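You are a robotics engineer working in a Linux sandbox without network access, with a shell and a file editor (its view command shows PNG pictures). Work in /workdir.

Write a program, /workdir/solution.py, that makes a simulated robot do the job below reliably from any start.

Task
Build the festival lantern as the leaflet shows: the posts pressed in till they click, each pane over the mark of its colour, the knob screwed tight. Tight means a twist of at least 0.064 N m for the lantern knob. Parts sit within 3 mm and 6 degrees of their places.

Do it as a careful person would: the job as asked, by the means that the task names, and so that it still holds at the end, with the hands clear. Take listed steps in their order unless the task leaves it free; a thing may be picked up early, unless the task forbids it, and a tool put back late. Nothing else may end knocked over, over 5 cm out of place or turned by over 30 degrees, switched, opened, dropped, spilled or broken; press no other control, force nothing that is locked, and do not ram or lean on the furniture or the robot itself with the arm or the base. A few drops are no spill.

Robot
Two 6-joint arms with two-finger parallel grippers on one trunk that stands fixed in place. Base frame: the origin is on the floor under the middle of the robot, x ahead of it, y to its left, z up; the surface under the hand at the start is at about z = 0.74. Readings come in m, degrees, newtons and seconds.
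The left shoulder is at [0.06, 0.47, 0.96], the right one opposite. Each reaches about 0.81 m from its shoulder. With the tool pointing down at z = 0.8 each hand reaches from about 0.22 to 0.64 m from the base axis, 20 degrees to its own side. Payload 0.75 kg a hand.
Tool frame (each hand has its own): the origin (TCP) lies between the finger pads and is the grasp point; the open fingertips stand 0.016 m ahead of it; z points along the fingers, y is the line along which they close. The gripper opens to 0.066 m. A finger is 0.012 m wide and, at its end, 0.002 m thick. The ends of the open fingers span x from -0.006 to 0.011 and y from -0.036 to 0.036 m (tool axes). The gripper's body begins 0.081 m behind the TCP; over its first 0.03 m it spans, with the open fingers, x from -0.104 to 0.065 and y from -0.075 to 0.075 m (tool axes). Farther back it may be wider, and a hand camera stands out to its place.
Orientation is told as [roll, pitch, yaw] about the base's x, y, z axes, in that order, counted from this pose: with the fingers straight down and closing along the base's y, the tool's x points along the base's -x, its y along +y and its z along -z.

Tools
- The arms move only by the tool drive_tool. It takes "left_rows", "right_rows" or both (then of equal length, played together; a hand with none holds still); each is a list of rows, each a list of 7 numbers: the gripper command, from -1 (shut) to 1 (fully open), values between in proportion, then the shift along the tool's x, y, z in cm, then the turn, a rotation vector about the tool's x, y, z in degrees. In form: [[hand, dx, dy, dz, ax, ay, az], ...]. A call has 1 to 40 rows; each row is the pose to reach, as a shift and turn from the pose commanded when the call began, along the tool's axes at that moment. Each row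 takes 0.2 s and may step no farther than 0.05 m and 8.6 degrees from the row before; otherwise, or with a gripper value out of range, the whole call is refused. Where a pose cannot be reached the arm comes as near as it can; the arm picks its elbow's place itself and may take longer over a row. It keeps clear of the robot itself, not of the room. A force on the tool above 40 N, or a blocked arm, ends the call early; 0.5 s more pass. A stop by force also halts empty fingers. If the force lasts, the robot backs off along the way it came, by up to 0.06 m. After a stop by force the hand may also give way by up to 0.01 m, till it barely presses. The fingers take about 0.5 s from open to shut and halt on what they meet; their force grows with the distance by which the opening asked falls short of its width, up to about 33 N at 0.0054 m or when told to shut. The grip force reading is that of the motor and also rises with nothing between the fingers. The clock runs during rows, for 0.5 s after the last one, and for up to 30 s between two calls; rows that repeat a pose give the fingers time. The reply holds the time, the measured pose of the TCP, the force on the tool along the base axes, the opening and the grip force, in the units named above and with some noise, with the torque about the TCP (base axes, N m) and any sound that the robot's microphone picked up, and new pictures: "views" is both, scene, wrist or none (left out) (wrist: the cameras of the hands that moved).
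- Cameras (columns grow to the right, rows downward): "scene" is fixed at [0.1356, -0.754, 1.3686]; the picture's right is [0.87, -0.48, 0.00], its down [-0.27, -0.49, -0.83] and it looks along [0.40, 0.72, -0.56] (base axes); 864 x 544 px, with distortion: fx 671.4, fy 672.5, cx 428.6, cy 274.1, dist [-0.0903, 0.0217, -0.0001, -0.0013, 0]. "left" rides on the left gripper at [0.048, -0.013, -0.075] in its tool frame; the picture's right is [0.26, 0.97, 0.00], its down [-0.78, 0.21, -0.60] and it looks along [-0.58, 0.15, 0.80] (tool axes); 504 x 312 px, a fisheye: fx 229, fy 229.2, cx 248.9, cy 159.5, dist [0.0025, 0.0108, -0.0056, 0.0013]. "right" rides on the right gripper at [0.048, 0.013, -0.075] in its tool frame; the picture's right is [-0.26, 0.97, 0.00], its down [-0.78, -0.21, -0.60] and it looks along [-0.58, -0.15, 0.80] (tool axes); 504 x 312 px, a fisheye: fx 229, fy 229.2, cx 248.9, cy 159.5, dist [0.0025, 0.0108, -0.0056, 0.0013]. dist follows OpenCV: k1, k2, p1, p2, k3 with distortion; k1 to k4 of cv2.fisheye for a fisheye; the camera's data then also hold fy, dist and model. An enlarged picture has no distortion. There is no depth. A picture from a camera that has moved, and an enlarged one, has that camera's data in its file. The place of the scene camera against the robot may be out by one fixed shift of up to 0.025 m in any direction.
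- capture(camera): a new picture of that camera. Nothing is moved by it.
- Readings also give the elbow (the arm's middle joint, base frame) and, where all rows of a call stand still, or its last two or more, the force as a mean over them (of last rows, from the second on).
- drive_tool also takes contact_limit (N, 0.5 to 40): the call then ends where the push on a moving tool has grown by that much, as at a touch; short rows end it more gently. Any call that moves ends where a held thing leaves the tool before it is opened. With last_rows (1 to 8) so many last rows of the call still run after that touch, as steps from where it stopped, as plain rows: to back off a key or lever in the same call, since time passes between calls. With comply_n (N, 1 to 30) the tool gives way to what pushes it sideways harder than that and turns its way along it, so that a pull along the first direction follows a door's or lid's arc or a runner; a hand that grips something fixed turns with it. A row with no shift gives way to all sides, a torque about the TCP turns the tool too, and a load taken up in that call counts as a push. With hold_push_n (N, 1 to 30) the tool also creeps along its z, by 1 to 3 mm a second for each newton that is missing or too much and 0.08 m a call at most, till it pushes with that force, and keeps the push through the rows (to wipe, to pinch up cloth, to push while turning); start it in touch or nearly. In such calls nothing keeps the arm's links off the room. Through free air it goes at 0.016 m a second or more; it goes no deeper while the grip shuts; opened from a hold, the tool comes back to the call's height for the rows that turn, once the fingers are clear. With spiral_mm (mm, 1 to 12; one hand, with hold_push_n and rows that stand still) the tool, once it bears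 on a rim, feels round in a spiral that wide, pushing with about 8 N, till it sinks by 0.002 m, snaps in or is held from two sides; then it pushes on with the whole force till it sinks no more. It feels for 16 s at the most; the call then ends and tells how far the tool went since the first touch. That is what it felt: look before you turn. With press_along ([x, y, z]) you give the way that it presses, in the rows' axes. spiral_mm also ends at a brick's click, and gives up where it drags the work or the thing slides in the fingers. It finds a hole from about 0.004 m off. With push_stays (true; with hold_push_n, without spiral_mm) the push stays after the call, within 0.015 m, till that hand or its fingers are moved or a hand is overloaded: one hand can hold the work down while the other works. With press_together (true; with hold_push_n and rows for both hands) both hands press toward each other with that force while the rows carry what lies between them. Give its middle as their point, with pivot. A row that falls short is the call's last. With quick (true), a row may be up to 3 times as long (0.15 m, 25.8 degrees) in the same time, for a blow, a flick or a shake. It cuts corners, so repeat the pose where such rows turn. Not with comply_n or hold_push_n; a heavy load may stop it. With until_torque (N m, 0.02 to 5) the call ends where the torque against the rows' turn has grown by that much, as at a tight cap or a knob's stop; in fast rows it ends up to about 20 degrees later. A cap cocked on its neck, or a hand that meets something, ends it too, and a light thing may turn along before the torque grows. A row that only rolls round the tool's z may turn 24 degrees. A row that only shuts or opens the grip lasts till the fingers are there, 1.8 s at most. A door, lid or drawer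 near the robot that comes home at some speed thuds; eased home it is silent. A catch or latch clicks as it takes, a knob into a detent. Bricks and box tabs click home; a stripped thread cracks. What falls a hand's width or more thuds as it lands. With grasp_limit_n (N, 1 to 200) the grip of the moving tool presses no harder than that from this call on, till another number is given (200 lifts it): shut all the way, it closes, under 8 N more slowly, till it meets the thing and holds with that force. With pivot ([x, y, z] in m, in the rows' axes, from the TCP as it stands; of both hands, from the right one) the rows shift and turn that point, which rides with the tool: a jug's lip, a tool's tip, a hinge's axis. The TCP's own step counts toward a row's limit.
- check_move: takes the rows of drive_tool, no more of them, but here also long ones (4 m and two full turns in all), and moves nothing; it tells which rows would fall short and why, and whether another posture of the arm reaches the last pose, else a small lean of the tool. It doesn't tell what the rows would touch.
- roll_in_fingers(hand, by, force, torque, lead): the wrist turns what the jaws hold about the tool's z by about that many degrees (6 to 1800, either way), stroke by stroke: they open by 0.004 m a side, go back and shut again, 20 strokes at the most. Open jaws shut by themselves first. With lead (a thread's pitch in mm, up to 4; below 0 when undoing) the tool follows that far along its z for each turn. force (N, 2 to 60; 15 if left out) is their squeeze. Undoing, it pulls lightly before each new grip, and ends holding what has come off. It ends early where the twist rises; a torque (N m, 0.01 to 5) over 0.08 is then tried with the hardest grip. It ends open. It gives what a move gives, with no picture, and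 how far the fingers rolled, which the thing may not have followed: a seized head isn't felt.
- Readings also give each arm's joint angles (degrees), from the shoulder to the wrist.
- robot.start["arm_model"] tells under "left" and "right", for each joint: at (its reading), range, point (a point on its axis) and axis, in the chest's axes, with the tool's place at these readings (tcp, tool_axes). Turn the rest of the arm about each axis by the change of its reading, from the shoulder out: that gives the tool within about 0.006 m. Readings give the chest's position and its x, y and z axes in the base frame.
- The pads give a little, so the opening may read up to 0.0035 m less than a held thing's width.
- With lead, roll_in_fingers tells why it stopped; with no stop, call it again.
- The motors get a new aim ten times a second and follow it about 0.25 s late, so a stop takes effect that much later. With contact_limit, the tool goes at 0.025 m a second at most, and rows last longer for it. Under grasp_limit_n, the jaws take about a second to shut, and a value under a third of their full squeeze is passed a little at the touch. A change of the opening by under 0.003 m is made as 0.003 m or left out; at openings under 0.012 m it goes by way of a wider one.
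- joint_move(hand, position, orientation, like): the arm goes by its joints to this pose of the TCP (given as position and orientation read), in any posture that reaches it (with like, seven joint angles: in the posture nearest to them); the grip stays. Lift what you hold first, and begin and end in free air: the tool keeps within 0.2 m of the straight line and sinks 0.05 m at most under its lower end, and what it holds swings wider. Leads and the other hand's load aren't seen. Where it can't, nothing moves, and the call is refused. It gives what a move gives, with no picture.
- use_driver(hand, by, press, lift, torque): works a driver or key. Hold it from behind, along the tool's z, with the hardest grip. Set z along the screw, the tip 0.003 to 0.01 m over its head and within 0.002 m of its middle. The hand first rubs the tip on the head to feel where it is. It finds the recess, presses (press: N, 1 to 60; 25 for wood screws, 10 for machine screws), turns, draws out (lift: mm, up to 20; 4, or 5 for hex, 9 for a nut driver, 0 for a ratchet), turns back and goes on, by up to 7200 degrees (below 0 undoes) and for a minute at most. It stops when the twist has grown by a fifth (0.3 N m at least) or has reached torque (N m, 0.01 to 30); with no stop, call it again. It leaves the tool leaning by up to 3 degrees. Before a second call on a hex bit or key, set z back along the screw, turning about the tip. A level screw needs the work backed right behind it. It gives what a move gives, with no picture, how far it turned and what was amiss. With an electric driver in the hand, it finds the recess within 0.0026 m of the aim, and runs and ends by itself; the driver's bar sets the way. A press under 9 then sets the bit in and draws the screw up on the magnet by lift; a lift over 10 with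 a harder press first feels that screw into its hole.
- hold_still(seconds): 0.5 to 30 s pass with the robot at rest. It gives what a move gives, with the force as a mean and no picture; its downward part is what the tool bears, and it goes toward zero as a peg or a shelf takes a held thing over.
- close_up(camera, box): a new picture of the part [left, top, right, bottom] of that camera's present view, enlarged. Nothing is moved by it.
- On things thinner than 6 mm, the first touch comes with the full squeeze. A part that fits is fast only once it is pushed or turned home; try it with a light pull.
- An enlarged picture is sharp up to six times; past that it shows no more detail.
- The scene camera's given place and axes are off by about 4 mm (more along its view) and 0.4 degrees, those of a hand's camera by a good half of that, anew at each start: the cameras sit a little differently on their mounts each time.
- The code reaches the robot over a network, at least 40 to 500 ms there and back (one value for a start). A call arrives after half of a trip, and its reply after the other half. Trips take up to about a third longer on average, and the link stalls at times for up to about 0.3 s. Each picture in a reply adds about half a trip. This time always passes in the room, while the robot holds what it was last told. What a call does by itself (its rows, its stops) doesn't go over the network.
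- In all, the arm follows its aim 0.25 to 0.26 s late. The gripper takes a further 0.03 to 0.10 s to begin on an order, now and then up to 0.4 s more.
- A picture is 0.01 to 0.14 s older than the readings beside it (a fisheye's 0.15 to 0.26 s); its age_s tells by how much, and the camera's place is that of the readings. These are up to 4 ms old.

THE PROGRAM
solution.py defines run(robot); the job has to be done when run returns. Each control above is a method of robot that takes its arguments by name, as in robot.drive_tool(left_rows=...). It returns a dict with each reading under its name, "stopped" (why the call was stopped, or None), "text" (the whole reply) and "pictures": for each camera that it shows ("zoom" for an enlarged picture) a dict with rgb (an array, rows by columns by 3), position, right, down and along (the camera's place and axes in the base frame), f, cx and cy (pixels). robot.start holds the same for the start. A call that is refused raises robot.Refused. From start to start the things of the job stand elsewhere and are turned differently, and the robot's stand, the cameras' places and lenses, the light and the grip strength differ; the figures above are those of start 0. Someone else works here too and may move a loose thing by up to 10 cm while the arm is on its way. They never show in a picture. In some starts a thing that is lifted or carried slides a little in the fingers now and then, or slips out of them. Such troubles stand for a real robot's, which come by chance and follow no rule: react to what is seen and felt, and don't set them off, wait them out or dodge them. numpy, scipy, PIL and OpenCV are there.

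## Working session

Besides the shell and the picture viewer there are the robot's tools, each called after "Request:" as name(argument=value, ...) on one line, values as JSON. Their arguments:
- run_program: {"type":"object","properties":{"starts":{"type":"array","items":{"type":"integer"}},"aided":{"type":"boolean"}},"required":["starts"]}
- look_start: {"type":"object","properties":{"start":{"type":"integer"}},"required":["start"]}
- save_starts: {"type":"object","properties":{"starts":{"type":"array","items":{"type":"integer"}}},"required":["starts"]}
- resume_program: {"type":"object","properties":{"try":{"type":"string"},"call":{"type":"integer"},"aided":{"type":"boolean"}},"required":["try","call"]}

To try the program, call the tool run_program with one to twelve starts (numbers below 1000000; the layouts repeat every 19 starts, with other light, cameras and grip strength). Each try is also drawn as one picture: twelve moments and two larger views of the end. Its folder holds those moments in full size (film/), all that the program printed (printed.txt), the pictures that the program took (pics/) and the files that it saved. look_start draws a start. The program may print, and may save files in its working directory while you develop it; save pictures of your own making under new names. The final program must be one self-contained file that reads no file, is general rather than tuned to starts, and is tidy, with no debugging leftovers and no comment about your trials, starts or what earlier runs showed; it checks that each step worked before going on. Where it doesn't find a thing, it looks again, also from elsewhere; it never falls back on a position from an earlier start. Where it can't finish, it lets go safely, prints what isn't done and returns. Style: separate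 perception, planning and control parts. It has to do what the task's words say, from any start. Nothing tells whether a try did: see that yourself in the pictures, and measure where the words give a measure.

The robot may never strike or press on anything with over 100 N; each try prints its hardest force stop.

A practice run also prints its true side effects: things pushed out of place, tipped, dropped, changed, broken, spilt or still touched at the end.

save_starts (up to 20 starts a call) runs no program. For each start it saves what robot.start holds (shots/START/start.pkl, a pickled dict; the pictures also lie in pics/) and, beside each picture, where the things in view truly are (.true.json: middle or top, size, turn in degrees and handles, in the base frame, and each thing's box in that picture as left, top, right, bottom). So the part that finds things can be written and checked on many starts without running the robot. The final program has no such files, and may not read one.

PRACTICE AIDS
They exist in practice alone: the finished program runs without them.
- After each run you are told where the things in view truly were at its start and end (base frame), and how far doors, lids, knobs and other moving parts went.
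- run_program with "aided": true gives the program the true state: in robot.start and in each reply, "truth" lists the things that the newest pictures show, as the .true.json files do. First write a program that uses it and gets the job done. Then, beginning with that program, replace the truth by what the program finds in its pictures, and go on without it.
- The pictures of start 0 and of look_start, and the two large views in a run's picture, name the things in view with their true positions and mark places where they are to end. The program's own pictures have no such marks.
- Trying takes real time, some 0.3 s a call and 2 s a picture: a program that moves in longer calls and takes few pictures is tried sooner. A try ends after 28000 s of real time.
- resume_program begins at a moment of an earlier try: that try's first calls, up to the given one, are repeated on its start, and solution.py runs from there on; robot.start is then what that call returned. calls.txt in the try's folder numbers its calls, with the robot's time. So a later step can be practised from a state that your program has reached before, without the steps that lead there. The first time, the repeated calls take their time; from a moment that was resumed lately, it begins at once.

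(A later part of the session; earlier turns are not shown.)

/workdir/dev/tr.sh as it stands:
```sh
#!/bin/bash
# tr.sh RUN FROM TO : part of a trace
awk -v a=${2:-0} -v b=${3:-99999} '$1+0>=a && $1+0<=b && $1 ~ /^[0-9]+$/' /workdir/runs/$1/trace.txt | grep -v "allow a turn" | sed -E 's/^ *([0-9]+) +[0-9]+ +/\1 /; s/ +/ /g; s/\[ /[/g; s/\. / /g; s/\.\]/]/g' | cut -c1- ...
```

```bash
cd /workdir && cat dev/src/e_world.py
```

```text
class Thing:
    """A shape at a pose. It rides with its holder: another thing, an arm or nothing."""

    def __init__(self, kind, pose, holder=None):
        self.kind, self.shape, self.local, self.holder = kind, SHAPES[kind], pose, holder
        self.colour = None

    @property
    def pose(self):
        return self.local if self.holder is None else self.holder.pose @ self.local

    @property
    def position(self):
        return self.pose[:3, 3]

    def put(self, pose, holder=None):
        self.holder, self.local = holder, pose if holder is None else inv(holder.pose) @ pose


class World:
    """All things whose places are known."""

    def __init__(self):
        self.things = [Thing("robot", np.eye(4))]
        self.floor = TABLE + 0.145       # the hands stay above all that may stand there, till it has been seen

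    def add(self, kind, pose, holder=None):
        self.things.append(Thing(kind, pose, holder))
        return self.things[-1]

    def on(self, holder, kind=None):
        return [thing for thing in self.things if thing.holder is holder and kind in (None, thing.kind)]

    def family(self, thing):
        return [thing, *self.on(thing)]

    def group(self, thing):
        """The shape of a thing together with all that stands on it."""
        return Group([(thing.shape, np.eye(4))] + [(part.shape, part.local) for part in self.on(thing)])

    def scenery(self, without=()):
        return [(thing.shape, thing.pose) for thing in self.things if thing not in without]


class Clearance:
    """Tells how far a hand and its load stay from the table and from the things not ignored."""

    def __init__(self, world, opening, load=None, ignore=()):
        """load is a shape with its pose in the tool's frame."""
        self.cloud = np.vstack([apply(pose, shape.cloud) for shape, pose in world.scenery(ignore)])
        parts = [(solid, shift(y=side * opening / 2)) for finger, side in zip(FINGERS, (1, -1)) for solid in finger.solids]
        parts += [(solid, np.eye(4)) for solid in HAND.solids]
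        if load:
            parts.append((load[0].hull, load[1]))
        self.planes = [solid.planes @ inv(pose) for solid, pose in parts]
        corners = [apply(pose, solid.corners) for solid, pose in parts]
        self.bounds = [(c.min(0) - 0.03, c.max(0) + 0.03) for c in corners]
        self.corners, self.floor = np.vstack(corners), world.floor

    def __call__(self, tool):
        corners = apply(tool, self.corners)
        room = min(corners[:, 2].min() - self.floor, 0.03)
        near = self.cloud[self.cloud[:, 2] > corners[:, 2].min() - 0.03]
        local = apply(inv(tool), near[norm(near - tool[:3, 3], axis=1) < 0.3])
        for planes, (low, high) in zip(self.planes, self.bounds):
            points = local[np.all((local > low) & (local < high), axis=1)]
            if len(points):
                room = min(room, (points @ planes[:, :3].T + planes[:, 3]).max(1).min())
        return room


ROUTE_MARGIN = 0.018


def plan_route(chain, clearance, q, goal):
    """Joint angles along a way between two postures that keeps clear of everything, or None."""
    ends = [chain.pose(q), chain.pose(goal)]
    rooms = [clearance(end) for end in ends]

    def free_leg(a, b):
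        path = chain.swing(a, b)
        for before, after in zip([a] + path, path):
            for pose in (chain.pose((before + after) / 2), chain.pose(after)):
                need = min(room - 2 * MM + 0.25 * norm(pose[:3, 3] - end[:3, 3]) for end, room in zip(ends, rooms))
                if clearance(pose) < min(need, ROUTE_MARGIN):
                    return None
        return path

    def through(vias):
        stops, path = [q, *vias, goal], []
        for a, b in zip(stops, stops[1:]):
            leg = None if b is None else free_leg(a, b)
            if leg is None:
                return None
            path += leg + leg[-1:]
        return path

    def raised(seed, z):
        pose = chain.pose(seed)
        pose[2, 3] = max(pose[2, 3], z)
        inward = unit((chain.shoulder - pose[:3, 3]) * [1, 1, 0])
        options = (chain.joints(frame(position=inward * back) @ pose, seed) for back in np.arange(0, 0.13, 0.01))
        return next((option for option in options if option is not None), None)

    def proposals():
        yield []
        for z in np.arange(min(end[2, 3] for end in ends) + 0.03, 1.13, 0.025):
            yield [raised(end, z) for end, pose in zip((q, goal), ends) if pose[2, 3] < z]
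        random = np.random.default_rng(0)
        for _ in range(150):
            seeds = [q + (goal - q) * share for share in np.sort(random.random(random.integers(1, 3)))]
            yield [chain.joints(frame(position=random.normal((0, 0, 0.05), 0.06)) @ chain.pose(seed), seed)
                   for seed in seeds]

    return next((path for path in map(through, proposals()) if path), None)


def view_posture(chain, target, distance, roll=0.0, tilt=0.0, lean=0.0, off=22 * DEG):
    """Joint angles at which the camera sees a point from a distance, so far off the tool's axis, or None."""
    rotation = tool_rotation(bearing(target - chain.shoulder) + roll, tilt, lean)
    sight = chain.mount[:3, 3] * [1, 0, 1] + distance * np.array([-np.sin(off), 0, np.cos(off)])
    return chain.joints(frame(rotation, target - rotation @ sight))




def free_view(chain, clearance, target, distance, *angles):
    """Like view_posture, but from farther off where the hand would otherwise come near to something."""
    for more in np.arange(0, 0.2, 0.025):
        q = view_posture(chain, target, distance + more, *angles)
        if q is not None and clearance(chain.pose(q)) > 0.025:
            return q
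    return None


def grips_at(point, yaws, tilts):
    """Poses of the tool, in a thing's frame, that pinch it at this point. All is in millimetres and degrees."""
    return [frame(tool_rotation(yaw * DEG, tilt * DEG), np.array(point) * MM) @ shift(*-PAD)
            for tilt in tilts for yaw in yaws]


def turned(poses, angles):
    return [upright((0, 0, 0), angle * DEG) @ pose for angle in angles for pose in poses]


class Handling:
    """How one kind of part is taken and put in. Lengths are given in millimetres.

    width is what the fingers close on and opening how far they open for it; angles are the turns that
    leave the part as it was; foot is its lowest point and depth how far that goes into the seat;
    lift frees it from where it stood, and watch is the height from which the seat shows past it.
    """

    def __init__(self, grips, width, opening, angles, depth, lift, watch, foot=0):
        self.grips, self.angles = grips, angles
        self.width, self.opening, self.depth, self.lift, self.watch = np.array([width, opening, depth, lift, watch]) * MM
        self.foot = UP * foot * MM


ROUND, SIXFOLD, TWOFOLD = range(0, 360, 20), range(0, 360, 60), (0, 180)
HANDLING = {
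    "candle": Handling(grips_at((0, 0, 31), ROUND, (15, 25, 35)), 38, 62, ROUND, 6, 25, 25),
    "post": Handling(grips_at((0, 0, 82), range(30, 390, 60), (0, 12, 22, 32)), 17, 38, SIXFOLD, 13, 32, 15, foot=-13),
    "pane": Handling(turned([grip for tilt in (0, 12, -12, 24, -24) for grip in grips_at((tilt / 3, 0, 92), [0], [tilt])],
                            TWOFOLD), 3, 24, TWOFOLD, 106, 30, 20),
    "ring": Handling(turned(grips_at((0, 54.8, 7), TWOFOLD, (0, 12, -12)), SIXFOLD), 29, 52, SIXFOLD, 10, 25, 20),
    "dome": Handling(grips_at((0, 0, 49), ROUND, (0, 12, 24, 34)), 23, 48, ROUND, 6, 25, 25),
    "knob": Handling(grips_at((-PAD[0] / MM, 0, 9.5), [0], [0]), 24, 46, ROUND, 2, 25, 45),
}
HANDLING["knob"].grips = turned(HANDLING["knob"].grips, ROUND)
BASE_GRIPS = turned(grips_at((0, 48.1, -2), TWOFOLD, (0, 15, -15)), SIXFOLD)
POST_GRIPS = [socket_pose(k) @ grip for k in range(6) for grip in grips_at((0, 0, 99), (90, 270), [0])]


def rise_over(shape, grip):
    """How far above a grip the fingertips are clear of the thing."""
    return shape.corners[:, 2].max() - apply(grip, PAD)[2] + 0.02


def strain(q):
    """How awkward a posture is: near 0 for an easy one."""
    if q is None:
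        return np.inf
    degrees = q / DEG
    return (max(52 - degrees[2], 0) / 14) ** 2 + (max(40 - degrees[4], 0) / 18) ** 2 + (degrees[3] / 45) ** 2 + (degrees[5] / 130) ** 2


def calibration_postures(chain, clearance, base, count):
    """Postures that show the base and differ as much as they can; the plainest one comes first."""
    pool = []
    for angles in itertools.product((0, 40, -40, 80, -80), (10, -12, 28), (0, 25, -25)):
        q = free_view(chain, clearance, base[:3, 3], 0.25, *np.array(angles) * DEG)
        eye = None if q is None else (chain.pose(q) @ chain.mount)[:3, 3]
        if strain(q) < 2.5 and ROBOT_PLATE.hides(eye, apply(base, BASE.corners), 0.01).mean() < 0.2:
            pool.append(q)
    chosen = pool[:1]
    while len(chosen) < min(count, len(pool)):
        chosen.append(max(pool, key=lambda q: min(norm((q - other) * [1, 1, 1, 1.5, 1, 0.7]) for other in chosen)))
    return chosen[:1] + sorted(chosen[1:], key=lambda q: q[5])


def strain_over(chain, pose, rise):
    """The strain of going straight up and down between a pose and a height above it."""
    low = chain.joints(pose)
    return np.inf if low is None else max(strain(low), strain(chain.joints(shift(z=rise) @ pose, low)))


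def crowding(room):
    return np.inf if room < 1.5 * MM else (max(9 * MM - room, 0) / (5 * MM)) ** 2


def choose_seat(chain, clearance, handling, seat, held):
    """The easiest of the ways in which a part held like this fits its seat: the cost and the part's pose."""
    best = (np.inf, None)
    for angle in handling.angles:
        pose = seat @ upright((0, 0, 0), angle * DEG)
        cost = strain_over(chain, pose @ inv(held), handling.depth + handling.watch)
        if cost < best[0]:
            best = min(best, (cost + crowding(clearance(pose @ inv(held))), pose), key=lambda option: option[0])
    return best


def choose_grip(chain, world, thing, seat):
    """The grip by which a part is most easily taken and put in its seat, or None."""
    handling = HANDLING[thing.kind]
    clearance = Clearance(world, handling.opening, ignore=[thing])
    options = [(strain_over(chain, thing.pose @ grip, max(rise_over(thing.shape, grip), handling.lift))
                + ((np.pi - tilt_of(grip)) / (35 * DEG)) ** 2, grip) for grip in handling.grips]
    best = (np.inf, None)
    for cost, grip in sorted(options, key=lambda option: option[0]):
        if cost < best[0]:
            cost += crowding(clearance(thing.pose @ grip))
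        if cost < best[0]:
            cost += choose_seat(chain, clearance, handling, seat, inv(grip))[0]
        if cost < best[0]:
            best = (cost, grip)
    return best[1]


def haul_poses(start, move, angle):
    count = int(max(norm(move) / (6 * MM), abs(angle) / (4 * DEG))) + 2
    return [upright(start[:3, 3] + move * share, yaw_of(start) + angle * share) for share in np.linspace(0, 1, count)]


def choose_haul(chain, clearance, grips, poses):
    """The easiest grip by which the lantern can be drawn through these poses: the cost and the grip."""
    best = (np.inf, None)
    for grip in grips:
        cost, q = strain_over(chain, poses[0] @ grip, 0.04) + ((np.pi - tilt_of(grip)) / (20 * DEG)) ** 2, None
        worst = strain_over(chain, poses[-1] @ grip, 0.04)
        for pose in poses[::3]:
            if cost + worst < best[0]:
                q = chain.joints(pose @ grip, q)
                worst = max(worst, strain(q) + crowding(clearance(pose @ grip)))
        if cost + worst < best[0]:
            best = (cost + worst, grip)
    return best


def choose_work_place(grid, room, base, left, right):
    """A place for the lantern that both arms reach well, and to which the base can slide over bare table."""
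    def away(chain):
        return norm((grid - chain.shoulder)[..., :2], axis=2)

    cost = (2 * np.maximum(away(right) - 0.525, 0) + np.maximum(away(left) - 0.55, 0) + np.maximum(0.29 - grid[..., 0], 0)
            + 3 * np.maximum(0.094 - room, 0) + 0.02 * norm(grid - base, axis=2))
    start = np.array(np.unravel_index(norm(grid - base, axis=2).argmin(), cost.shape))
    least = min(room[tuple(start)], 0.084)
    for cell in zip(*np.unravel_index(np.argsort(cost, axis=None), cost.shape)):
        if room[tuple(np.linspace(start, cell, 30).round().astype(int).T)].min() >= least:
            return grid[cell]
```

```bash
cd /workdir && cat dev/src/f_arm.py dev/src/g_look.py dev/hooks.py
```

```text
# ======================================================================================
# Control
# ======================================================================================

STIFFNESS = np.array([250.0, 320.0, 180.0, 60.0, 135.0, 60.0])     # N m for each radian
PLAY = np.array([0.12, 0.7, 0.4, 0.25, 0.3, 0.2]) * DEG            # how far friction lets a joint trail
WAIST, SHOULDER, ELBOW, WRIST = 0, 1, 2, 4


class Arm:
    """Drives one arm in joint space, making up for the sag and the friction of its joints."""

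    def __init__(self, robot, side):
        self.robot, self.side = robot, side
        self.chain = Chain(robot.start, side)
        self.lens = Lens(robot.start["pictures"][side])
        sag = np.array([0.0, 1.1, 0.45, 0.0, 0.0, 0.0]) * DEG
        self.lag = np.array([sag - PLAY, sag + PLAY])     # angle less command, when turning up and down
        self.wrist_lag = -0.15 * DEG                      # the same after the wrist has taken a run-up
        self.grip = 1.0
        self.absorb(robot.start)
        self.aim = self.q.copy()
        self.commanded = self.chain.read_pose(self.q)

    def absorb(self, reply):
        """Takes over the readings of a reply."""
        def reading(name):
            return np.array(reply[f"{self.side}_{name}"], float)

        rotation = Rotation.from_euler("xyz", reading("orientation"), degrees=True).as_matrix() @ FINGERS_DOWN
        self.measured = frame(rotation, reading("position"))
        self.q = self.chain.sharpen(reading("joint angles")[JOINTS] * DEG, self.measured, 0.03 * DEG)
        self.opening = float(reading("gripper_width"))
        self.reply = reply

    @property
    def pose(self):
        return self.chain.pose(self.q)

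    def anchor(self):
        """Makes a short joint move, after which the commanded pose is known exactly."""
        like = self.reply[f"{self.side}_joint angles"]
        for step in [(0, 0, 0.015), (0, 0, 0), (0.02, 0, 0), (0, 0, -0.01), (0.02, 0, -0.01)]:
            target = shift(*step) @ self.measured
            angles = Rotation.from_matrix(target[:3, :3] @ FINGERS_DOWN).as_euler("xyz", degrees=True)
            try:
                self.absorb(self.robot.joint_move(hand=self.side, position=target[:3, 3].tolist(),
                                                  orientation=angles.tolist(), like=like))
            except self.robot.Refused:
                continue
            return self.recommand(target)
        return self.recommand(self.chain.read_pose(self.q - self.lag.mean(0)))

    def recommand(self, pose):
        self.commanded = pose
        aim = self.chain.read_joints(pose, self.q)
        self.aim = self.q.copy() if aim is None else aim

    def drive(self, aims, **options):
        """Plays commanded joint angles as rows. Returns why the arm was stopped, or None."""
        steps, last = [], self.aim
        for aim in aims:
            move = gap(self.chain.read_pose(last), self.chain.read_pose(aim))
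            count = int(np.ceil(max(norm(move[:3]) / 0.045, norm(move[3:]) / (7.8 * DEG), 1)))
            steps += [last + (aim - last) * (i + 1) / count for i in range(count)]
            last = aim
        while steps:
            poses, rows = [self.chain.read_pose(aim) for aim in steps[:40]], []
            for pose in poses:
                row = untwist(inv(self.commanded) @ pose)
                if norm(row[3:]) > 165 * DEG:
                    break
                rows.append([self.grip, *(row[:3] * 100).tolist(), *(row[3:] / DEG).tolist()])
            reply = self.robot.drive_tool(**{f"{self.side}_rows": rows}, **options)
            self.absorb(reply)
            short = [text for name, text in reply.items() if "out of reach" in name]
            if reply["stopped"] or short:
                self.recommand(self.measured)
                return reply["stopped"] or short[0]
            self.commanded, self.aim, steps = poses[len(rows) - 1], steps[len(rows) - 1], steps[len(rows):]
        return None

    def travel(self, path):
        """Goes briskly along a path of joint angles, to within a few millimetres."""
        return self.drive([q - self.lag.mean(0) for q in path])

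    def creep(self, path, free=True, extra=0.0):
        """Goes slowly along a path, each command leading its joint by the lag that was last seen.

        free tells that nothing is touched on the way; extra is added to the commands by the end.
        """
        aims, aim, turned, sense = [], self.aim, self.q, np.zeros(6)
        for i, q in enumerate(path):
            moving = np.abs(q - turned) > 0.03 * DEG
            sense, turned = np.where(moving, np.sign(q - turned), sense), np.where(moving, q, turned)
            aim = np.select([sense > 0, sense < 0], q - self.lag, aim)
            aims.append(aim + extra * (i + 1) / len(path))
        stopped = self.drive(aims + aims[-1:])
        if free and not stopped:
            miss = np.clip(self.q - path[-1], -0.5 * DEG, 0.5 * DEG)
            self.lag += miss * np.array([sense > 0, sense < 0]) * np.where(miss * sense < 0, 0.8, 0.5)
        return stopped

    def slide(self, target, step=5 * MM, **options):
        """Creeps straight to a pose."""
        path = self.chain.line(self.q, target, step)
        if path is None:
            raise Trouble(f"the {self.side} hand cannot reach on")
        return self.creep(path, **options)

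    def eased_aim(self):
        """Commands at which the joints rest in the middle of their play."""
        return self.aim + np.clip(self.q - self.lag.mean(0) - self.aim, -PLAY, PLAY)

    def steps_to(self, tip, goal):
        """The turns of waist, shoulder and wrist that bring the tip, a point of the tool, to a goal."""
        joints, q = [WAIST, SHOULDER, WRIST], self.q.copy()
        for _ in range(2):
            point = apply(self.chain.pose(q), tip)
            q[joints] += np.linalg.solve(self.chain.jacobian(q, point)[:3, joints], goal - point)
        return q - self.q

    def settle(self, tip, goal, tolerance=0.6 * MM, tries=7):
        """Sets waist and wrist so that the shoulder alone would take the tip to the goal. Returns the miss.

        The other joints rest, since they move in jerks. The wrist does so too, unless it takes a run-up.
        """
        aim = self.eased_aim()
        for attempt in range(tries + 1):
            steps = self.steps_to(tip, goal)
            misses = np.abs(steps) * norm(self.chain.jacobian(self.q, apply(self.pose, tip))[:2], axis=0)
            miss = np.hypot(misses[WAIST], misses[WRIST])
            if miss < tolerance * (1 + 0.1 * attempt) or attempt == tries:
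                return miss
            wanted, aims = self.q + steps, []
            waist, wrist = misses[[WAIST, WRIST]] > 0.6 * tolerance
            sense = int(steps[WAIST] < 0)
            if waist:
                aim[WAIST] = wanted[WAIST] - self.lag[sense, WAIST]
            if wrist:
                aim[WRIST] = wanted[WRIST] - self.wrist_lag
                aims = [aim - 0.9 * DEG * (np.arange(6) == WRIST)] * 2
            if self.drive(aims + [aim.copy()]):
                return np.inf
            error = np.clip(self.q - wanted, -0.3 * DEG, 0.3 * DEG)
            self.lag[sense, WAIST] += 0.6 * error[WAIST] * waist
            self.wrist_lag += 0.5 * error[WRIST] * wrist

    def sink(self, tip, goal):
        """Takes the tip to the goal's height by the shoulder alone."""
        step = self.steps_to(tip, goal)[SHOULDER]
        aim = self.eased_aim()
        first, last = aim[SHOULDER], self.q[SHOULDER] + step - self.lag[int(step < 0), SHOULDER]
        return self.drive([np.where(np.arange(6) == SHOULDER, angle, aim) for angle in [*np.linspace(first, last, 6), last]])

    def dip(self, target, tip, step=2 * MM, **options):
        """Creeps a short way to a pose with the elbow at rest, since the elbow moves in jerks."""
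        start, path = apply(self.pose, tip), [self.q]
        way = apply(target, tip) - start
        count = int(norm(way) / step) + 1
        for left in np.arange(count - 1, -1, -1) / count:
            path.append(self.chain.nudge(path[-1], shift(z=-way[2] * left) @ target, tip, [ELBOW]))
        return self.creep(path[1:], **options)

    def press(self, tip, forces):
        """Presses the tip down with one force after the other, till something clicks. Tells whether it did."""
        start, clicked = self.aim, False
        for force in forces:
            aim = start - self.chain.jacobian(self.q, apply(self.pose, tip))[2] * force / STIFFNESS
            stopped = self.drive([self.aim + (aim - self.aim) * share for share in (0.25, 0.5, 0.75, 1, 1)])
            clicked = self.clicked()
            if clicked or stopped:
                break
        self.relax()
        return clicked

    def clicked(self):
        return any(sound in str(self.reply.get("heard")) for sound in ("snap", "click"))

    def relax(self):
        aim = self.q - self.lag.mean(0)
        return self.drive([(self.aim + aim) / 2, aim])

    def set_opening(self, opening):
        self.grip = float(np.clip(2 * opening / FULL_OPENING - 1, -1, 1))

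    def move_fingers(self, opening, **options):
        self.set_opening(opening)
        return self.drive([self.aim] * 2, **options)

    def fingers(self, pose=None, opening=None):
        """The two fingers as shapes with their poses."""
        pose = self.pose if pose is None else pose
        half = (self.opening if opening is None else opening) / 2
        return [(FINGERS[0], pose @ shift(y=half)), (FINGERS[1], pose @ shift(y=-half))]

    def as_picture(self, data):
        self.q = self.chain.sharpen(self.q, camera_pose(data) @ inv(self.chain.given_mount), 0.005 * DEG)
        picture = Picture(data, self.pose @ self.chain.mount, self.fingers())
        picture.chain, picture.q = self.chain, self.q
        return picture

    def capture(self):
        return self.as_picture(self.robot.capture(camera=self.side)["pictures"][self.side])

    def close_up(self, points, border=4):
        """An enlarged picture of the part of the view in which these points lie."""
        pixels = self.lens.project(apply(inv(self.pose @ self.chain.mount), points))
        low = np.clip(pixels.min(0) - border, 0, self.lens.size - 30)
        high = np.clip(pixels.max(0) + border, low + 30, self.lens.size)
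        reply = self.robot.close_up(camera=self.side, box=[int(v) for v in (*low, *high)])
        return self.as_picture(reply["pictures"]["zoom"])



# ======================================================================================
# Looking
# ======================================================================================

# The places on the table at which each hand looks when it searches.
SEARCH_PLACES = {"right": [(0.33, -0.27), (0.52, -0.2), (0.5, -0.48), (0.38, -0.05), (0.3, -0.55)],
                 "left": [(0.42, 0.22), (0.38, 0.05), (0.45, 0.4)]}
# For each kind of thing: the height of its frame over the table, and the least score and share that count as seen.
SIGNS = {"base": (22 * MM, 0.45, 0.6), "rack": (0, 0.3, 0.5), "tray": (0, 0.25, 0.4), "candle": (2 * MM, 0.3, 0.65),
         "ring": (12 * MM, 0.4, 0.5), "dome": (3 * MM, 0.5, 0.5), "knob": (2 * MM, 0.45, 0.5), "post": (PEG, 0.5, 0.5),
         "pane": (0, 0.5, 0.55)}
ROUND_KINDS = ("candle", "dome", "knob")


def loose_spread(kind, shifts, turn=3.0, tilt=1.0):
    """The uncertainty of a thing that stands somewhere; the turn of a round one does not matter."""
    return spread_of(shifts, (tilt, tilt, 0.05 if kind in ROUND_KINDS else turn))


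class Lookout:
    """Moves the hand cameras about, and keeps the world up to date by what they see."""

    def __init__(self, arms, world):
        self.arms, self.world = arms, world
        self.sightings, self.placing = [], 0
        self.table_pictures = []

    def go(self, arm, q):
        """Takes a hand, with what it holds, to a posture by a free way."""
        held = self.world.on(arm)
        load = (held[0].shape, held[0].local) if held else None
        opening = max(arm.opening, (arm.grip + 1) / 2 * FULL_OPENING)
        path = plan_route(arm.chain, Clearance(self.world, opening, load, held), arm.q, q)
        if path is None:
            raise Trouble(f"the {arm.side} hand finds no free way")
        stopped = arm.travel(path)
        if stopped:
            raise Upset(stopped)

    def view(self, arm, target, distance, roll=0, tilt=0):
        """Takes an empty hand to where it sees a point. Tells whether it can."""
        q = free_view(arm.chain, Clearance(self.world, FULL_OPENING), target, distance, roll * DEG, tilt * DEG)
        if q is not None:
            arm.set_opening(FULL_OPENING)
            self.go(arm, q)
        return q is not None

    def park(self, arm):
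        side = 1 if arm.side == "left" else -1
        self.go(arm, arm.chain.joints(frame(tool_rotation(side * 10 * DEG), (0.36, side * 0.52, 1.04))))

    def call(self, side):
        """The arm of one side, with the other one out of its way."""
        for arm in self.arms.values():
            if arm.side != side and abs(arm.pose[1, 3]) < 0.49:
                self.park(arm)
        return self.arms[side]

    def close_up(self, arm, thing):
        return arm.close_up(apply(thing.pose, self.world.group(thing).corners), 8)

    def fit(self, picture, thing, spread):
        others = self.world.scenery(self.world.family(thing))
        return fit_pose([picture], self.world.group(thing), thing.pose, spread, others)

    def measure(self, arm, thing, spread, picture=None):
        """Places a thing exactly by a close-up. Tells whether it was there."""
        fit = self.fit(picture or self.close_up(arm, thing), thing, spread)
        seen = fit.share > SIGNS[thing.kind][2] and fit.count > 8
        if seen:
            thing.put(fit.pose, thing.holder)
        return seen

    def recognise(self, arm, view, thing, tries=3):
        """Looks for a thing in a wide picture, and makes sure of it by a close-up. Tells whether it was found."""
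        height, least_score, least_share = SIGNS[thing.kind]
        before, fits = thing.pose, []
        for score, pose in view.spot(PATTERNS[thing.kind], tries):
            thing.put(shift(z=height) @ pose)
            if score > least_score and view.picture.shows(apply(thing.pose, thing.shape.corners)).mean() > 0.6:
                fits.append((score, self.fit(view.picture, thing, loose_spread(thing.kind, (3, 3, 2)))))
        for _, fit in sorted(fits, key=lambda found: -found[0] - found[1].share)[:2]:
            thing.put(fit.pose)
            if fit.share > 0.7 * least_share and self.measure(arm, thing, loose_spread(thing.kind, 2, 1.5, 1.5)):
                return True
        thing.put(before)
        return False

    def search(self, arm, things, near=()):
        """Looks from one place after the other till all these things are found."""
        missing = list(things)
        for roll, distance in ((0, 0.4), (50, 0.33), (-50, 0.33), (0, 0.27)):
            for place in [*near, *SEARCH_PLACES[arm.side]]:
                if not self.view(arm, np.array([*place[:2], TABLE]), distance, roll):
                    continue
                self.table_pictures.append(arm.capture())
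                view = TopView(self.table_pictures[-1], others=[(ROBOT_PLATE, np.eye(4))])
                missing = [thing for thing in missing if not self.recognise(arm, view, thing)]
                if not missing:
                    return
        raise Trouble("cannot find the " + " and the ".join(thing.kind for thing in missing))

    def spot_base(self, picture, base):
        """Finds the base in a picture whose own pose is only roughly known."""
        score, pose = TopView(picture, others=[(ROBOT_PLATE, np.eye(4))]).spot(PATTERNS["base"], 1)[0]
        pose = shift(z=BASE_HEIGHT) @ pose
        if abs(wrap(yaw_of(pose) - yaw_of(base.pose))) > np.pi / 2:
            pose = pose @ upright((0, 0, 0), np.pi)
        fit = fit_pose([picture], BASE, pose, spread_of((3, 3, 10), 3), [(ROBOT_PLATE, np.eye(4))])
        found = score > SIGNS["base"][1] and fit.share > SIGNS["base"][2]
        if found:
            base.put(fit.pose)
        return found

    def find_base(self, arm, base):
        if self.spot_base(arm.capture(), base):
            return
        for place in [(0.38, -0.05), (0.38, -0.2), (0.42, 0.05), *SEARCH_PLACES[arm.side]]:
            if self.view(arm, np.array([*place, TABLE]), 0.36, 0, 10) and self.spot_base(arm.capture(), base):
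                return
        raise Trouble("cannot find the base")

    def count_sightings(self, arm):
        return sum(sighting[0] == arm.side for sighting in self.sightings)

    def calibrate(self, arm, base):
        """Sights the base from several sides, to learn where the arm and its camera truly are."""
        chains = {side: one.chain for side, one in self.arms.items()}
        arm.set_opening(FULL_OPENING)
        for q in calibration_postures(arm.chain, Clearance(self.world, FULL_OPENING), base.pose, 5):
            self.go(arm, q)
            self.table_pictures.append(arm.capture())
            before, rough = base.pose, self.count_sightings(arm) < 2
            if rough:
                self.spot_base(self.table_pictures[-1], base)
            picture = self.close_up(arm, base)
            fit = self.fit(picture, base, spread_of(2, 1) if rough else spread_of(4, 1.5))
            base.put(before)
            if fit.share > SIGNS["base"][2]:
                self.sightings.append((arm.side, picture.q, inv(picture.pose) @ fit.pose, self.placing))
                base.put(calibrate(chains, self.sightings)[self.placing])

    def read_colours(self, arm, rack):
        """Tells the panes in the rack by their colours, two of each."""
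        panes = self.world.on(rack, "pane")
        for roll in (None, 0, 40, -40):
            if roll is not None and not self.view(arm, panes[2].position + UP * 0.08, 0.3, roll, 15):
                continue
            picture = arm.close_up(np.vstack([apply(pane.pose, PANE.corners) for pane in panes]))
            for pane in panes:
                pane.colour = pane_colour(picture, pane.pose, self.world.scenery([pane])) or pane.colour
            if sorted(str(pane.colour) for pane in panes) == sorted(MARK_COLOURS):
                return
        raise Trouble("cannot tell the colours of the panes")

    def free_table(self, base):
        """The grid over the table and the room at each of its cells, by the pictures taken so far."""
        for picture in self.table_pictures:
            picture.pose = picture.chain.pose(picture.q) @ picture.chain.mount
        views = [TopView(picture, others=[(ROBOT_PLATE, np.eye(4))]) for picture in self.table_pictures]
        return views[0].grid, free_table(views, base.position - UP * BASE_HEIGHT)



# ---------------------------------------------------------------- development hooks
import pickle, time, traceback, sys, types, io, base64, zlib
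np.set_printoptions(suppress=True, precision=1, linewidth=200)
LOG = []; PICS = []; MOVES = []; NOTES = []; FITS = []; CKPT = {}; TRACE = []; DEPTH = [0]; CALL0 = [0]; EVENTS = []
def ncall(): return CALL0[0] + len(LOG) - 1
def tr(*a):
    TRACE.append('%4d %5.0f ' % (ncall(), ROBOT.t) + ' ' * DEPTH[0] + ' '.join(str(x) for x in a))
def mmdeg(g): return np.r_[g[:3] * 1e3, g[3:] / DEG]
def _strip(r):
    r = dict(r); r['pictures'] = {c: {k: v for k, v in p.items() if k != 'rgb'} for c, p in r.get('pictures', {}).items()}; return r
class Rec:
    def __init__(s, robot):
        s.r = robot; s.start = robot.start; s.Refused = robot.Refused; s.real = {}; s.t = robot.start.get('t', 0); s.truth = robot.start.get('truth')
        LOG.append(('start', {}, _strip(robot.start)))
    def __getattr__(s, name):
        f = getattr(s.r, name)
        def g(**k):
            t0 = time.time()
            try: r = f(**k)
            except s.Refused as e:
                tr('REFUSED', name, e); raise
            s.real[name] = s.real.get(name, 0) + time.time() - t0
            LOG.append((name, k, _strip(r))); s.t = r.get('t', s.t); s.truth = r.get('truth', s.truth)
            odd = {a: b for a, b in r.items() if not a.startswith(('left_', 'right_', 'chest', 'text', 'truth', 'pictures', 'arm_model', 'mean force')) and a != 't' and 'allow a turn' not in a and b is not None and name not in ('capture', 'close_up')}
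            if odd: tr('!', name, str(odd)[:400])
            return r
        return g
_as_picture = Arm.as_picture
def _as_picture2(self, data):
    p = _as_picture(self, data); p.index = len(PICS); p.call = ncall(); p.tool = self.pose
    PICS.append(dict(side=self.side, pose=p.pose, tool=p.tool, q=p.q, opening=self.opening, call=ncall(), f=data['f'], cx=data['cx'], cy=data['cy'], position=np.array(data['position'])))
    return p
Arm.as_picture = _as_picture2
_creep = Arm.creep
def _creep2(self, path, *a, **k):
    q0 = self.q.copy(); lag = self.lag.copy(); aim0 = self.aim.copy(); r = _creep(self, path, *a, **k)
    MOVES.append(dict(side=self.side, q0=q0, aim0=aim0, path=np.array(path), q=self.q.copy(), aim=self.aim.copy(), lag=lag, stopped=r, call=ncall(), k=k, a=a))
    tr('creep', len(path), 'miss', mmdeg(gap(self.chain.pose(path[-1]), self.pose)), 'F', np.array(self.reply[self.side + '_force']), 'op %.1f' % (self.opening * 1e3))
    return r
Arm.creep = _creep2
_fit_pose = fit_pose
def fit_pose(pictures, shape, expected, covariance, others=(), keep=3):
    f = _fit_pose(pictures, shape, expected, covariance, others, keep)
    names = {id(v): k for k, v in SHAPES.items()}
    members = [(names.get(id(s)), T) for s, T in getattr(shape, 'members', [(shape, np.eye(4))])]
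    FITS.append(dict(index=[p.index for p in pictures], call=pictures[0].call, members=members, expected=expected, cov=covariance, others=[(names.get(id(s)), T) for s, T in others], pose=f.pose, share=f.share, count=f.count))
    tr('fit#%d' % (len(FITS) - 1), members[0][0], 'pic', pictures[0].call, 'share %.2f n %.0f' % (f.share, f.count), mmdeg(gap(expected, f.pose)), 'at', f.pose[:3, 3] * 1e3)
    return f
def _show(x):
    if isinstance(x, Thing): return x.kind
    if isinstance(x, Arm): return x.side
    if isinstance(x, (str, bool, np.bool_)): return str(x)
    if isinstance(x, float): return '%.4f' % x
    return ''
def _wrap(cls, name, after=None):
    f = getattr(cls, name, None)
    if f is None: return
    def g(self, *a, **k):
        if after is None: tr('>', name, *[s for s in map(_show, a) if s])
        DEPTH[0] += 1; n = len(LOG)
        try: r = f(self, *a, **k)
        except Trouble as e:
            if not getattr(e, 'told', 0): e.told = 1; tr('RAISE', type(e).__name__, e); EVENTS.append('%d:%s' % (ncall(), e))
            raise
        finally: DEPTH[0] -= 1
        if after: tr(name, after(self, r, len(LOG) - n, *a))
        elif _show(r): tr('<', name, _show(r))
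        return r
    setattr(cls, name, g)
for _n in [n for n, v in vars(Job).items() if callable(v) and not n.startswith('_') and n not in ('height', 'emptiest', 'work', 'find_lantern', 'measure_held', 'release')]: _wrap(Job, _n)
for _n in ('search', 'calibrate', 'read_colours', 'park', 'recognise'): _wrap(Lookout, _n)
_wrap(Arm, 'settle', lambda s, r, n, *a: 'miss %.2f calls %d wl %.2f q %s' % (r * 1e3, n, s.wrist_lag / DEG, (s.q / DEG).round()))
_wrap(Arm, 'sink', lambda s, r, n, tip, goal: '%s F %s' % ((apply(s.pose, tip) - goal) * 1e3, np.array(s.reply[s.side + '_force'])))
_wrap(Arm, 'press', lambda s, r, n, *a: '%s calls %d' % (r, n))
_wrap(Arm, 'move_fingers', lambda s, r, n, *a: 'op %.1f f %.0f' % (s.opening * 1e3, s.reply[s.side + '_grasp_force']))
_wrap(Job, 'height', lambda s, r, n, *a: '%.1f' % (r * 1e3))
_wrap(Lookout, 'go', lambda s, r, n, arm, q: '%s %s' % (arm.pose[:3, 3] * 1e3, (q / DEG).round()))
class _P(pickle.Pickler):
    def persistent_id(self, o):
        if isinstance(o, Rec): return 'robot'
        if isinstance(o, Shape): return 'shape ' + next(k for k, v in SHAPES.items() if v is o)
        if isinstance(o, Picture): return 'none'
        if isinstance(o, type) and o.__module__ == Job.__module__: return 'class ' + o.__name__
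class _U(pickle.Unpickler):
    def persistent_load(self, s):
        w = s.split(); return ROBOT if s == 'robot' else None if s == 'none' else SHAPES[w[1]] if w[0] == 'shape' else globals()[w[1]]
def checkpoint(job, name):
    for a in job.arms.values(): a.reply = _strip(a.reply)
    b = io.BytesIO(); _P(b).dump(job); CKPT[ncall()] = b.getvalue(); tr('CKPT', name)
class _Steps(list):
    def pop(self, i):
        r = list.pop(self, i); JOB.steps = list(self); checkpoint(JOB, r[0]); JOB.steps = self; return r
_init = Job.__init__
def _init2(self, robot):
    globals()['JOB'] = self
    if 'RESUME' in globals() and robot.start['t'] > 1:
        one = min(RESUME, key=lambda r: abs(r[2] - robot.start['t']))
        CALL0[0] = one[0]; old = _U(io.BytesIO(zlib.decompress(base64.b64decode(one[1])))).load(); self.__dict__.update(old.__dict__)
        self.look.table_pictures = []
    else: _init(self, robot)
    if 'prepare' in globals(): prepare(self)
    self.steps = _Steps(self.steps)
Job.__init__ = _init2
_run = run
def run(robot):
    robot = Rec(robot); t0 = time.time(); globals()['ROBOT'] = robot
    try:
        (globals().get('experiment') or _run)(robot)
    except Exception:
        print(traceback.format_exc()[-500:]); tr(traceback.format_exc())
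    finally:
        if 'JOB' in globals(): NOTES.append(('cal', {s: (a.chain.offsets, a.chain.mount) for s, a in JOB.arms.items()})); print('left to do', len(JOB.steps), EVENTS[:8])
        pickle.dump(dict(log=LOG, pics=PICS, moves=MOVES, notes=NOTES, fits=FITS, ckpt=CKPT), open('log.pkl', 'wb')); open('trace.txt', 'w').write('\n'.join(TRACE) + '\n')
        print('real %.0f s' % (time.time() - t0), 'pics', len(PICS), 'cpu %.0f' % time.process_time())
```

```bash
cd /workdir && ls runs | tail; dev/tr.sh 013_start1 276 372
```

```text
011_start0
011_start11
011_start13
011_start16
011_start17
011_start5
011_start8
012_start1
012_start13
013_start1
276 creep 9 miss [0.4 -1.3 3.1 -0.1 -0.1 0 ] F [0.3 0.3 -1.7] op 37.4
276 > check_seated left post
277 fit#40 base pic 277 share 0.67 n 572 [0.4 -0.2 0.1 -0 0 -0.2] at [320.8 -17.3 760.7]
277 fit#41 post pic 277 share 0.69 n 71 [-0.1 0.4 1.8 -0 -0.2 -0.2] at [269 17.4 762.4]
277 CKPT a post
277 > set_pane
277 > mount left pane
277 > take left pane
277 > grasp left pane 0.0240 0.0320
278 go [258.6 356.5 884.7] [32 -12 141 -3 50 -53]
279 fit#42 pane pic 279 share 0.95 n 48 [-0.2 -1.8 0.4 0.4 -0.1 0.2] at [253.1 360.1 743.3]
280 creep 4 miss [2 -0.8 1.3 -0.2 -0.5 0 ] F [0 -0.4 1.4] op 24.6
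281 creep 3 miss [1.7 -0.9 1.4 -0.1 -0.3 0.3] F [1.7 -0.4 2.2] op 24.6
283 settle miss 0.37 calls 2 wl -0.42 q [32 -8 142 -3 43 -51]
284 sink [-0.4 -0.2 0.4] F [-1.2 1.5 -0.4]
285 move_fingers op 2.0 f 33
286 creep 7 miss [2.7 -2.3 6.1 -0.7 -1.2 -0.2] F [0 -0.1 -1.2] op 2.0
286 > line_up left pane
287 fit#43 pane pic 287 share 0.98 n 45 [-2.5 -0.6 -0.7 -0.4 1.3 0.2] at [255.7 356.3 778.7]
288 go [299.1 32.4 994.7] [63 30 60 -2 88 88]
289 fit#44 base pic 289 share 0.73 n 640 [0 0.3 -0.1 -0 0.1 0.1] at [320.8 -17.1 760.6]
290 fit#45 pane pic 290 share 0.85 n 38 [0.3 0.6 -0.7 0.4 -0.1 -0 ] at [297.2 30.6 889.5]
291 creep 2 miss [-0.8 0.4 -0.6 0.1 0.3 0 ] F [3 -5.3 0.5] op 2.0
292 creep 2 miss [-0.3 -0 0.5 -0.3 0 -0 ] F [1.6 -6.1 0.7] op 2.0
292 > lower left pane
292 > enter left pane
294 settle miss 0.02 calls 2 wl -0.49 q [62 30 62 -1 86 88]
295 sink [-0.1 0.3 -1 ] F [-0.2 2.4 -0.1]
296 creep 6 miss [0.4 -0.3 -1.1 -0 -0.1 -0.1] F [0.4 0.5 2 ] op 2.0
296 height 89.9
297 creep 22 miss [-0.2 -0.3 -2.1 0.4 0 0 ] F [-0.4 -0.5 0.6] op 2.0
297 height 0.9
297 < lower True
299 move_fingers op 24.2 f 0
300 creep 6 miss [0.7 -0.5 1.8 -0.2 -0.2 -0.2] F [0.9 -1 -1.9] op 24.2
300 > check_seated left pane
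301 fit#46 base pic 301 share 0.69 n 653 [0 0.5 0.4 -0.1 -0.1 -0 ] at [320.8 -16.6 761 ]
301 fit#47 pane pic 301 share 0.96 n 21 [-0 0.1 0.1 -0.2 -0 0.2] at [296.9 31.6 760.8]
301 CKPT a pane
301 > set_pane
301 > mount left pane
301 > take left pane
301 > grasp left pane 0.0240 0.0320
302 go [302.6 362.3 884.7] [26 -5 133 -3 50 -59]
303 fit#48 pane pic 303 share 0.93 n 48 [1.1 -1.7 0.3 0.2 -0.2 0.3] at [300.1 365.6 743.1]
304 creep 3 miss [0.3 -0.5 0.2 0.1 -0.1 -0.3] F [-0.1 -0.2 1.5] op 24.2
305 creep 3 miss [-0.4 0.9 0.1 -0.1 -0 0.1] F [-0.5 -1.4 1.4] op 24.2
306 settle miss 0.73 calls 1 wl -0.41 q [26 -2 135 -3 43 -58]
307 sink [-0.8 -0.1 0.7] F [0.1 -0.2 0.2]
308 move_fingers op 2.0 f 32
309 creep 7 miss [2.1 -0.8 5.2 -0.4 -1.1 0.2] F [0.7 -0.6 -2.6] op 2.0
309 > line_up left pane
310 fit#49 pane pic 310 share 0.96 n 44 [-1.8 -0.7 -0.2 -0.3 1 0.1] at [301.8 363.4 778 ]
311 go [266.8 -16.5 987.7] [69 38 46 -3 94 -26]
312 fit#50 base pic 312 share 0.69 n 590 [-0.6 -1.1 0.3 0 0 0 ] at [320.2 -17.7 761.3]
313 fit#51 pane pic 313 share 0.98 n 46 [0.4 0.1 -0.3 0.1 -0.3 -0.3] at [267.1 -13.2 883.7]
314 creep 1 miss [-0.8 -0.6 0.4 0.1 -0 0 ] F [2.7 -7.1 1.6] op 2.0
315 creep 3 miss [-0.7 0.6 -0.5 -0.1 -0.1 0.1] F [2.5 -7.1 0.6] op 2.0
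315 > lower left pane
315 > enter left pane
318 settle miss 0.67 calls 3 wl -0.43 q [69 38 49 -3 91 -26]
319 sink [-0.6 0.7 -4.1] F [0.1 0.1 1.7]
320 creep 4 miss [-0.2 -0.4 -4.6 0.3 0.2 -0.2] F [-0.4 4.4 -0.2] op 2.0
320 height 86.4
321 creep 21 miss [-0.4 0.1 -3 0.3 0.1 0.2] F [1.9 -1.7 5.8] op 2.0
321 height 0.0
321 < lower True
323 move_fingers op 24.2 f 0
324 creep 6 miss [0.1 -0.5 -0.5 -0.1 -0 0 ] F [0.6 0.2 -2.2] op 24.2
324 > check_seated left pane
325 fit#52 base pic 325 share 0.69 n 649 [0.7 -0.8 1.3 -0.1 -0.1 0.1] at [320.9 -18.5 762.6]
325 fit#53 pane pic 325 share 0.95 n 21 [-0 0 -0 -0 -0 -0.1] at [267.4 -15.2 762.4]
325 CKPT a pane
325 > set_pane
325 > mount left pane
325 > take left pane
325 > grasp left pane 0.0240 0.0320
326 go [393.6 373.8 885.8] [18 8 116 -3 54 -67]
327 fit#54 pane pic 327 share 0.95 n 49 [0.5 -1.4 0.6 0.4 -0.1 0.2] at [391 376.5 743.2]
328 creep 4 miss [-0.2 -0.1 -0.7 0.3 0.1 -0.2] F [-0.3 -0.2 1.9] op 24.2
329 creep 2 miss [0.8 0.5 -0 0.1 0.2 -0.2] F [0.8 -0.4 1.3] op 24.2
330 settle miss 0.61 calls 1 wl -0.38 q [18 12 117 -3 49 -66]
331 sink [-1 -0.4 -0.5] F [-1.4 0.8 0.4]
332 move_fingers op 2.0 f 33
333 creep 7 miss [2.3 -0.6 5.4 -0.1 -0.5 -0 ] F [0.5 -1 -2.8] op 2.0
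333 > line_up left pane
334 fit#55 pane pic 334 share 0.99 n 45 [-1.9 -0.9 -0.3 -0.4 1 -0.1] at [392.2 375 778.3]
335 go [352.3 24.9 988.3] [58 40 43 -2 95 24]
336 fit#56 base pic 336 share 0.66 n 604 [-0.3 1.4 -1.9 0.2 0.2 -0 ] at [320.6 -17.1 760.7]
337 fit#57 pane pic 337 share 0.91 n 41 [0 0 -0.8 0 -0.2 -0.1] at [349.5 26.6 883.8]
338 creep 1 miss [0.4 -0 -2 0.1 0 -0 ] F [4.7 -7.5 1.3] op 2.0
339 creep 2 miss [0.2 0.5 -1.3 0 0 0.3] F [4 -6.6 0.7] op 2.0
339 > lower left pane
339 > enter left pane
346 settle miss 1.75 calls 7 wl -0.33 q [58 39 46 -2 93 24]
347 sink [-0.5 1.3 -0.3] F [0.4 -0.8 2 ]
348 creep 6 miss [0.6 -1 -1.5 -0.3 0.1 0 ] F [-0.7 0.6 0.4] op 2.0
348 height 89.5
349 creep 22 miss [0.4 -0 -2.7 0 0.2 -0.1] F [0 0.4 1.6] op 2.0
349 height 0.4
349 < lower True
351 move_fingers op 24.2 f 0
352 creep 6 miss [-0.4 0.1 -0.3 0.2 0.2 -0.3] F [0.2 -1.3 -1.9] op 24.2
352 > check_seated left pane
353 fit#58 base pic 353 share 0.67 n 622 [-0.2 -0.2 0.6 -0.1 0.1 -0.1] at [320.4 -17.3 761.2]
353 fit#59 pane pic 353 share 0.99 n 22 [-0.4 -0.6 -0.2 1.1 -0.7 -0.3] at [349.7 26.9 760.9]
353 CKPT a pane
353 > turn_lantern
353 > haul 0.0170 0.0340
353 > park left
354 go [358.8 519.8 1042.3] [-8 -10 104 -2 83 1]
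354 > grasp right base 0.0340 0.0400
355 go [371.2 -49.2 917.1] [54 38 62 -2 82 -63]
356 fit#60 base pic 356 share 0.73 n 563 [0.8 1 -0.8 0.2 0 0 ] at [321.2 -16.2 760.4]
357 creep 3 miss [-0.6 1.3 0.8 0.3 -0 0.2] F [0.3 1.5 1.6] op 34.3
358 creep 4 miss [0.1 -1.5 -0.7 -0 -0.1 -0.2] F [0.2 -0.6 0.7] op 34.3
360 settle miss 0.53 calls 2 wl -0.36 q [54 39 66 -2 76 -64]
361 sink [0.4 -0.3 -2.3] F [-1.4 -1.3 0.9]
362 move_fingers op 16.4 f 33
364 creep 47 miss [-0.2 0.9 -2.7 -0.2 0.2 1.5] F [-2.2 -5.6 0.3] op 16.8
367 move_fingers op 33.5 f 0
368 creep 6 miss [0.1 0.2 -0.9 -0.1 0.1 0.1] F [-0.8 0.6 -1.6] op 33.5
369 fit#61 base pic 369 share 0.75 n 587 [2.3 3.3 0.3 -0.2 0.1 4 ] at [323.4 -11.9 760.8]
369 CKPT turning the lantern
369 > set_pane
369 > mount left pane
369 > park right
370 go [356.6 -520.7 1042.7] [-9 -10 104 -2 87 -0]
370 > take left pane
370 > grasp left pane 0.0240 0.0320
371 go [348.5 369.2 884.6] [21 2 125 -3 51 -63]
372 fit#62 pane pic 372 share 0.95 n 50 [0.2 -1.6 0.5 0.5 -0.2 0.1] at [345 371 743.1]
```

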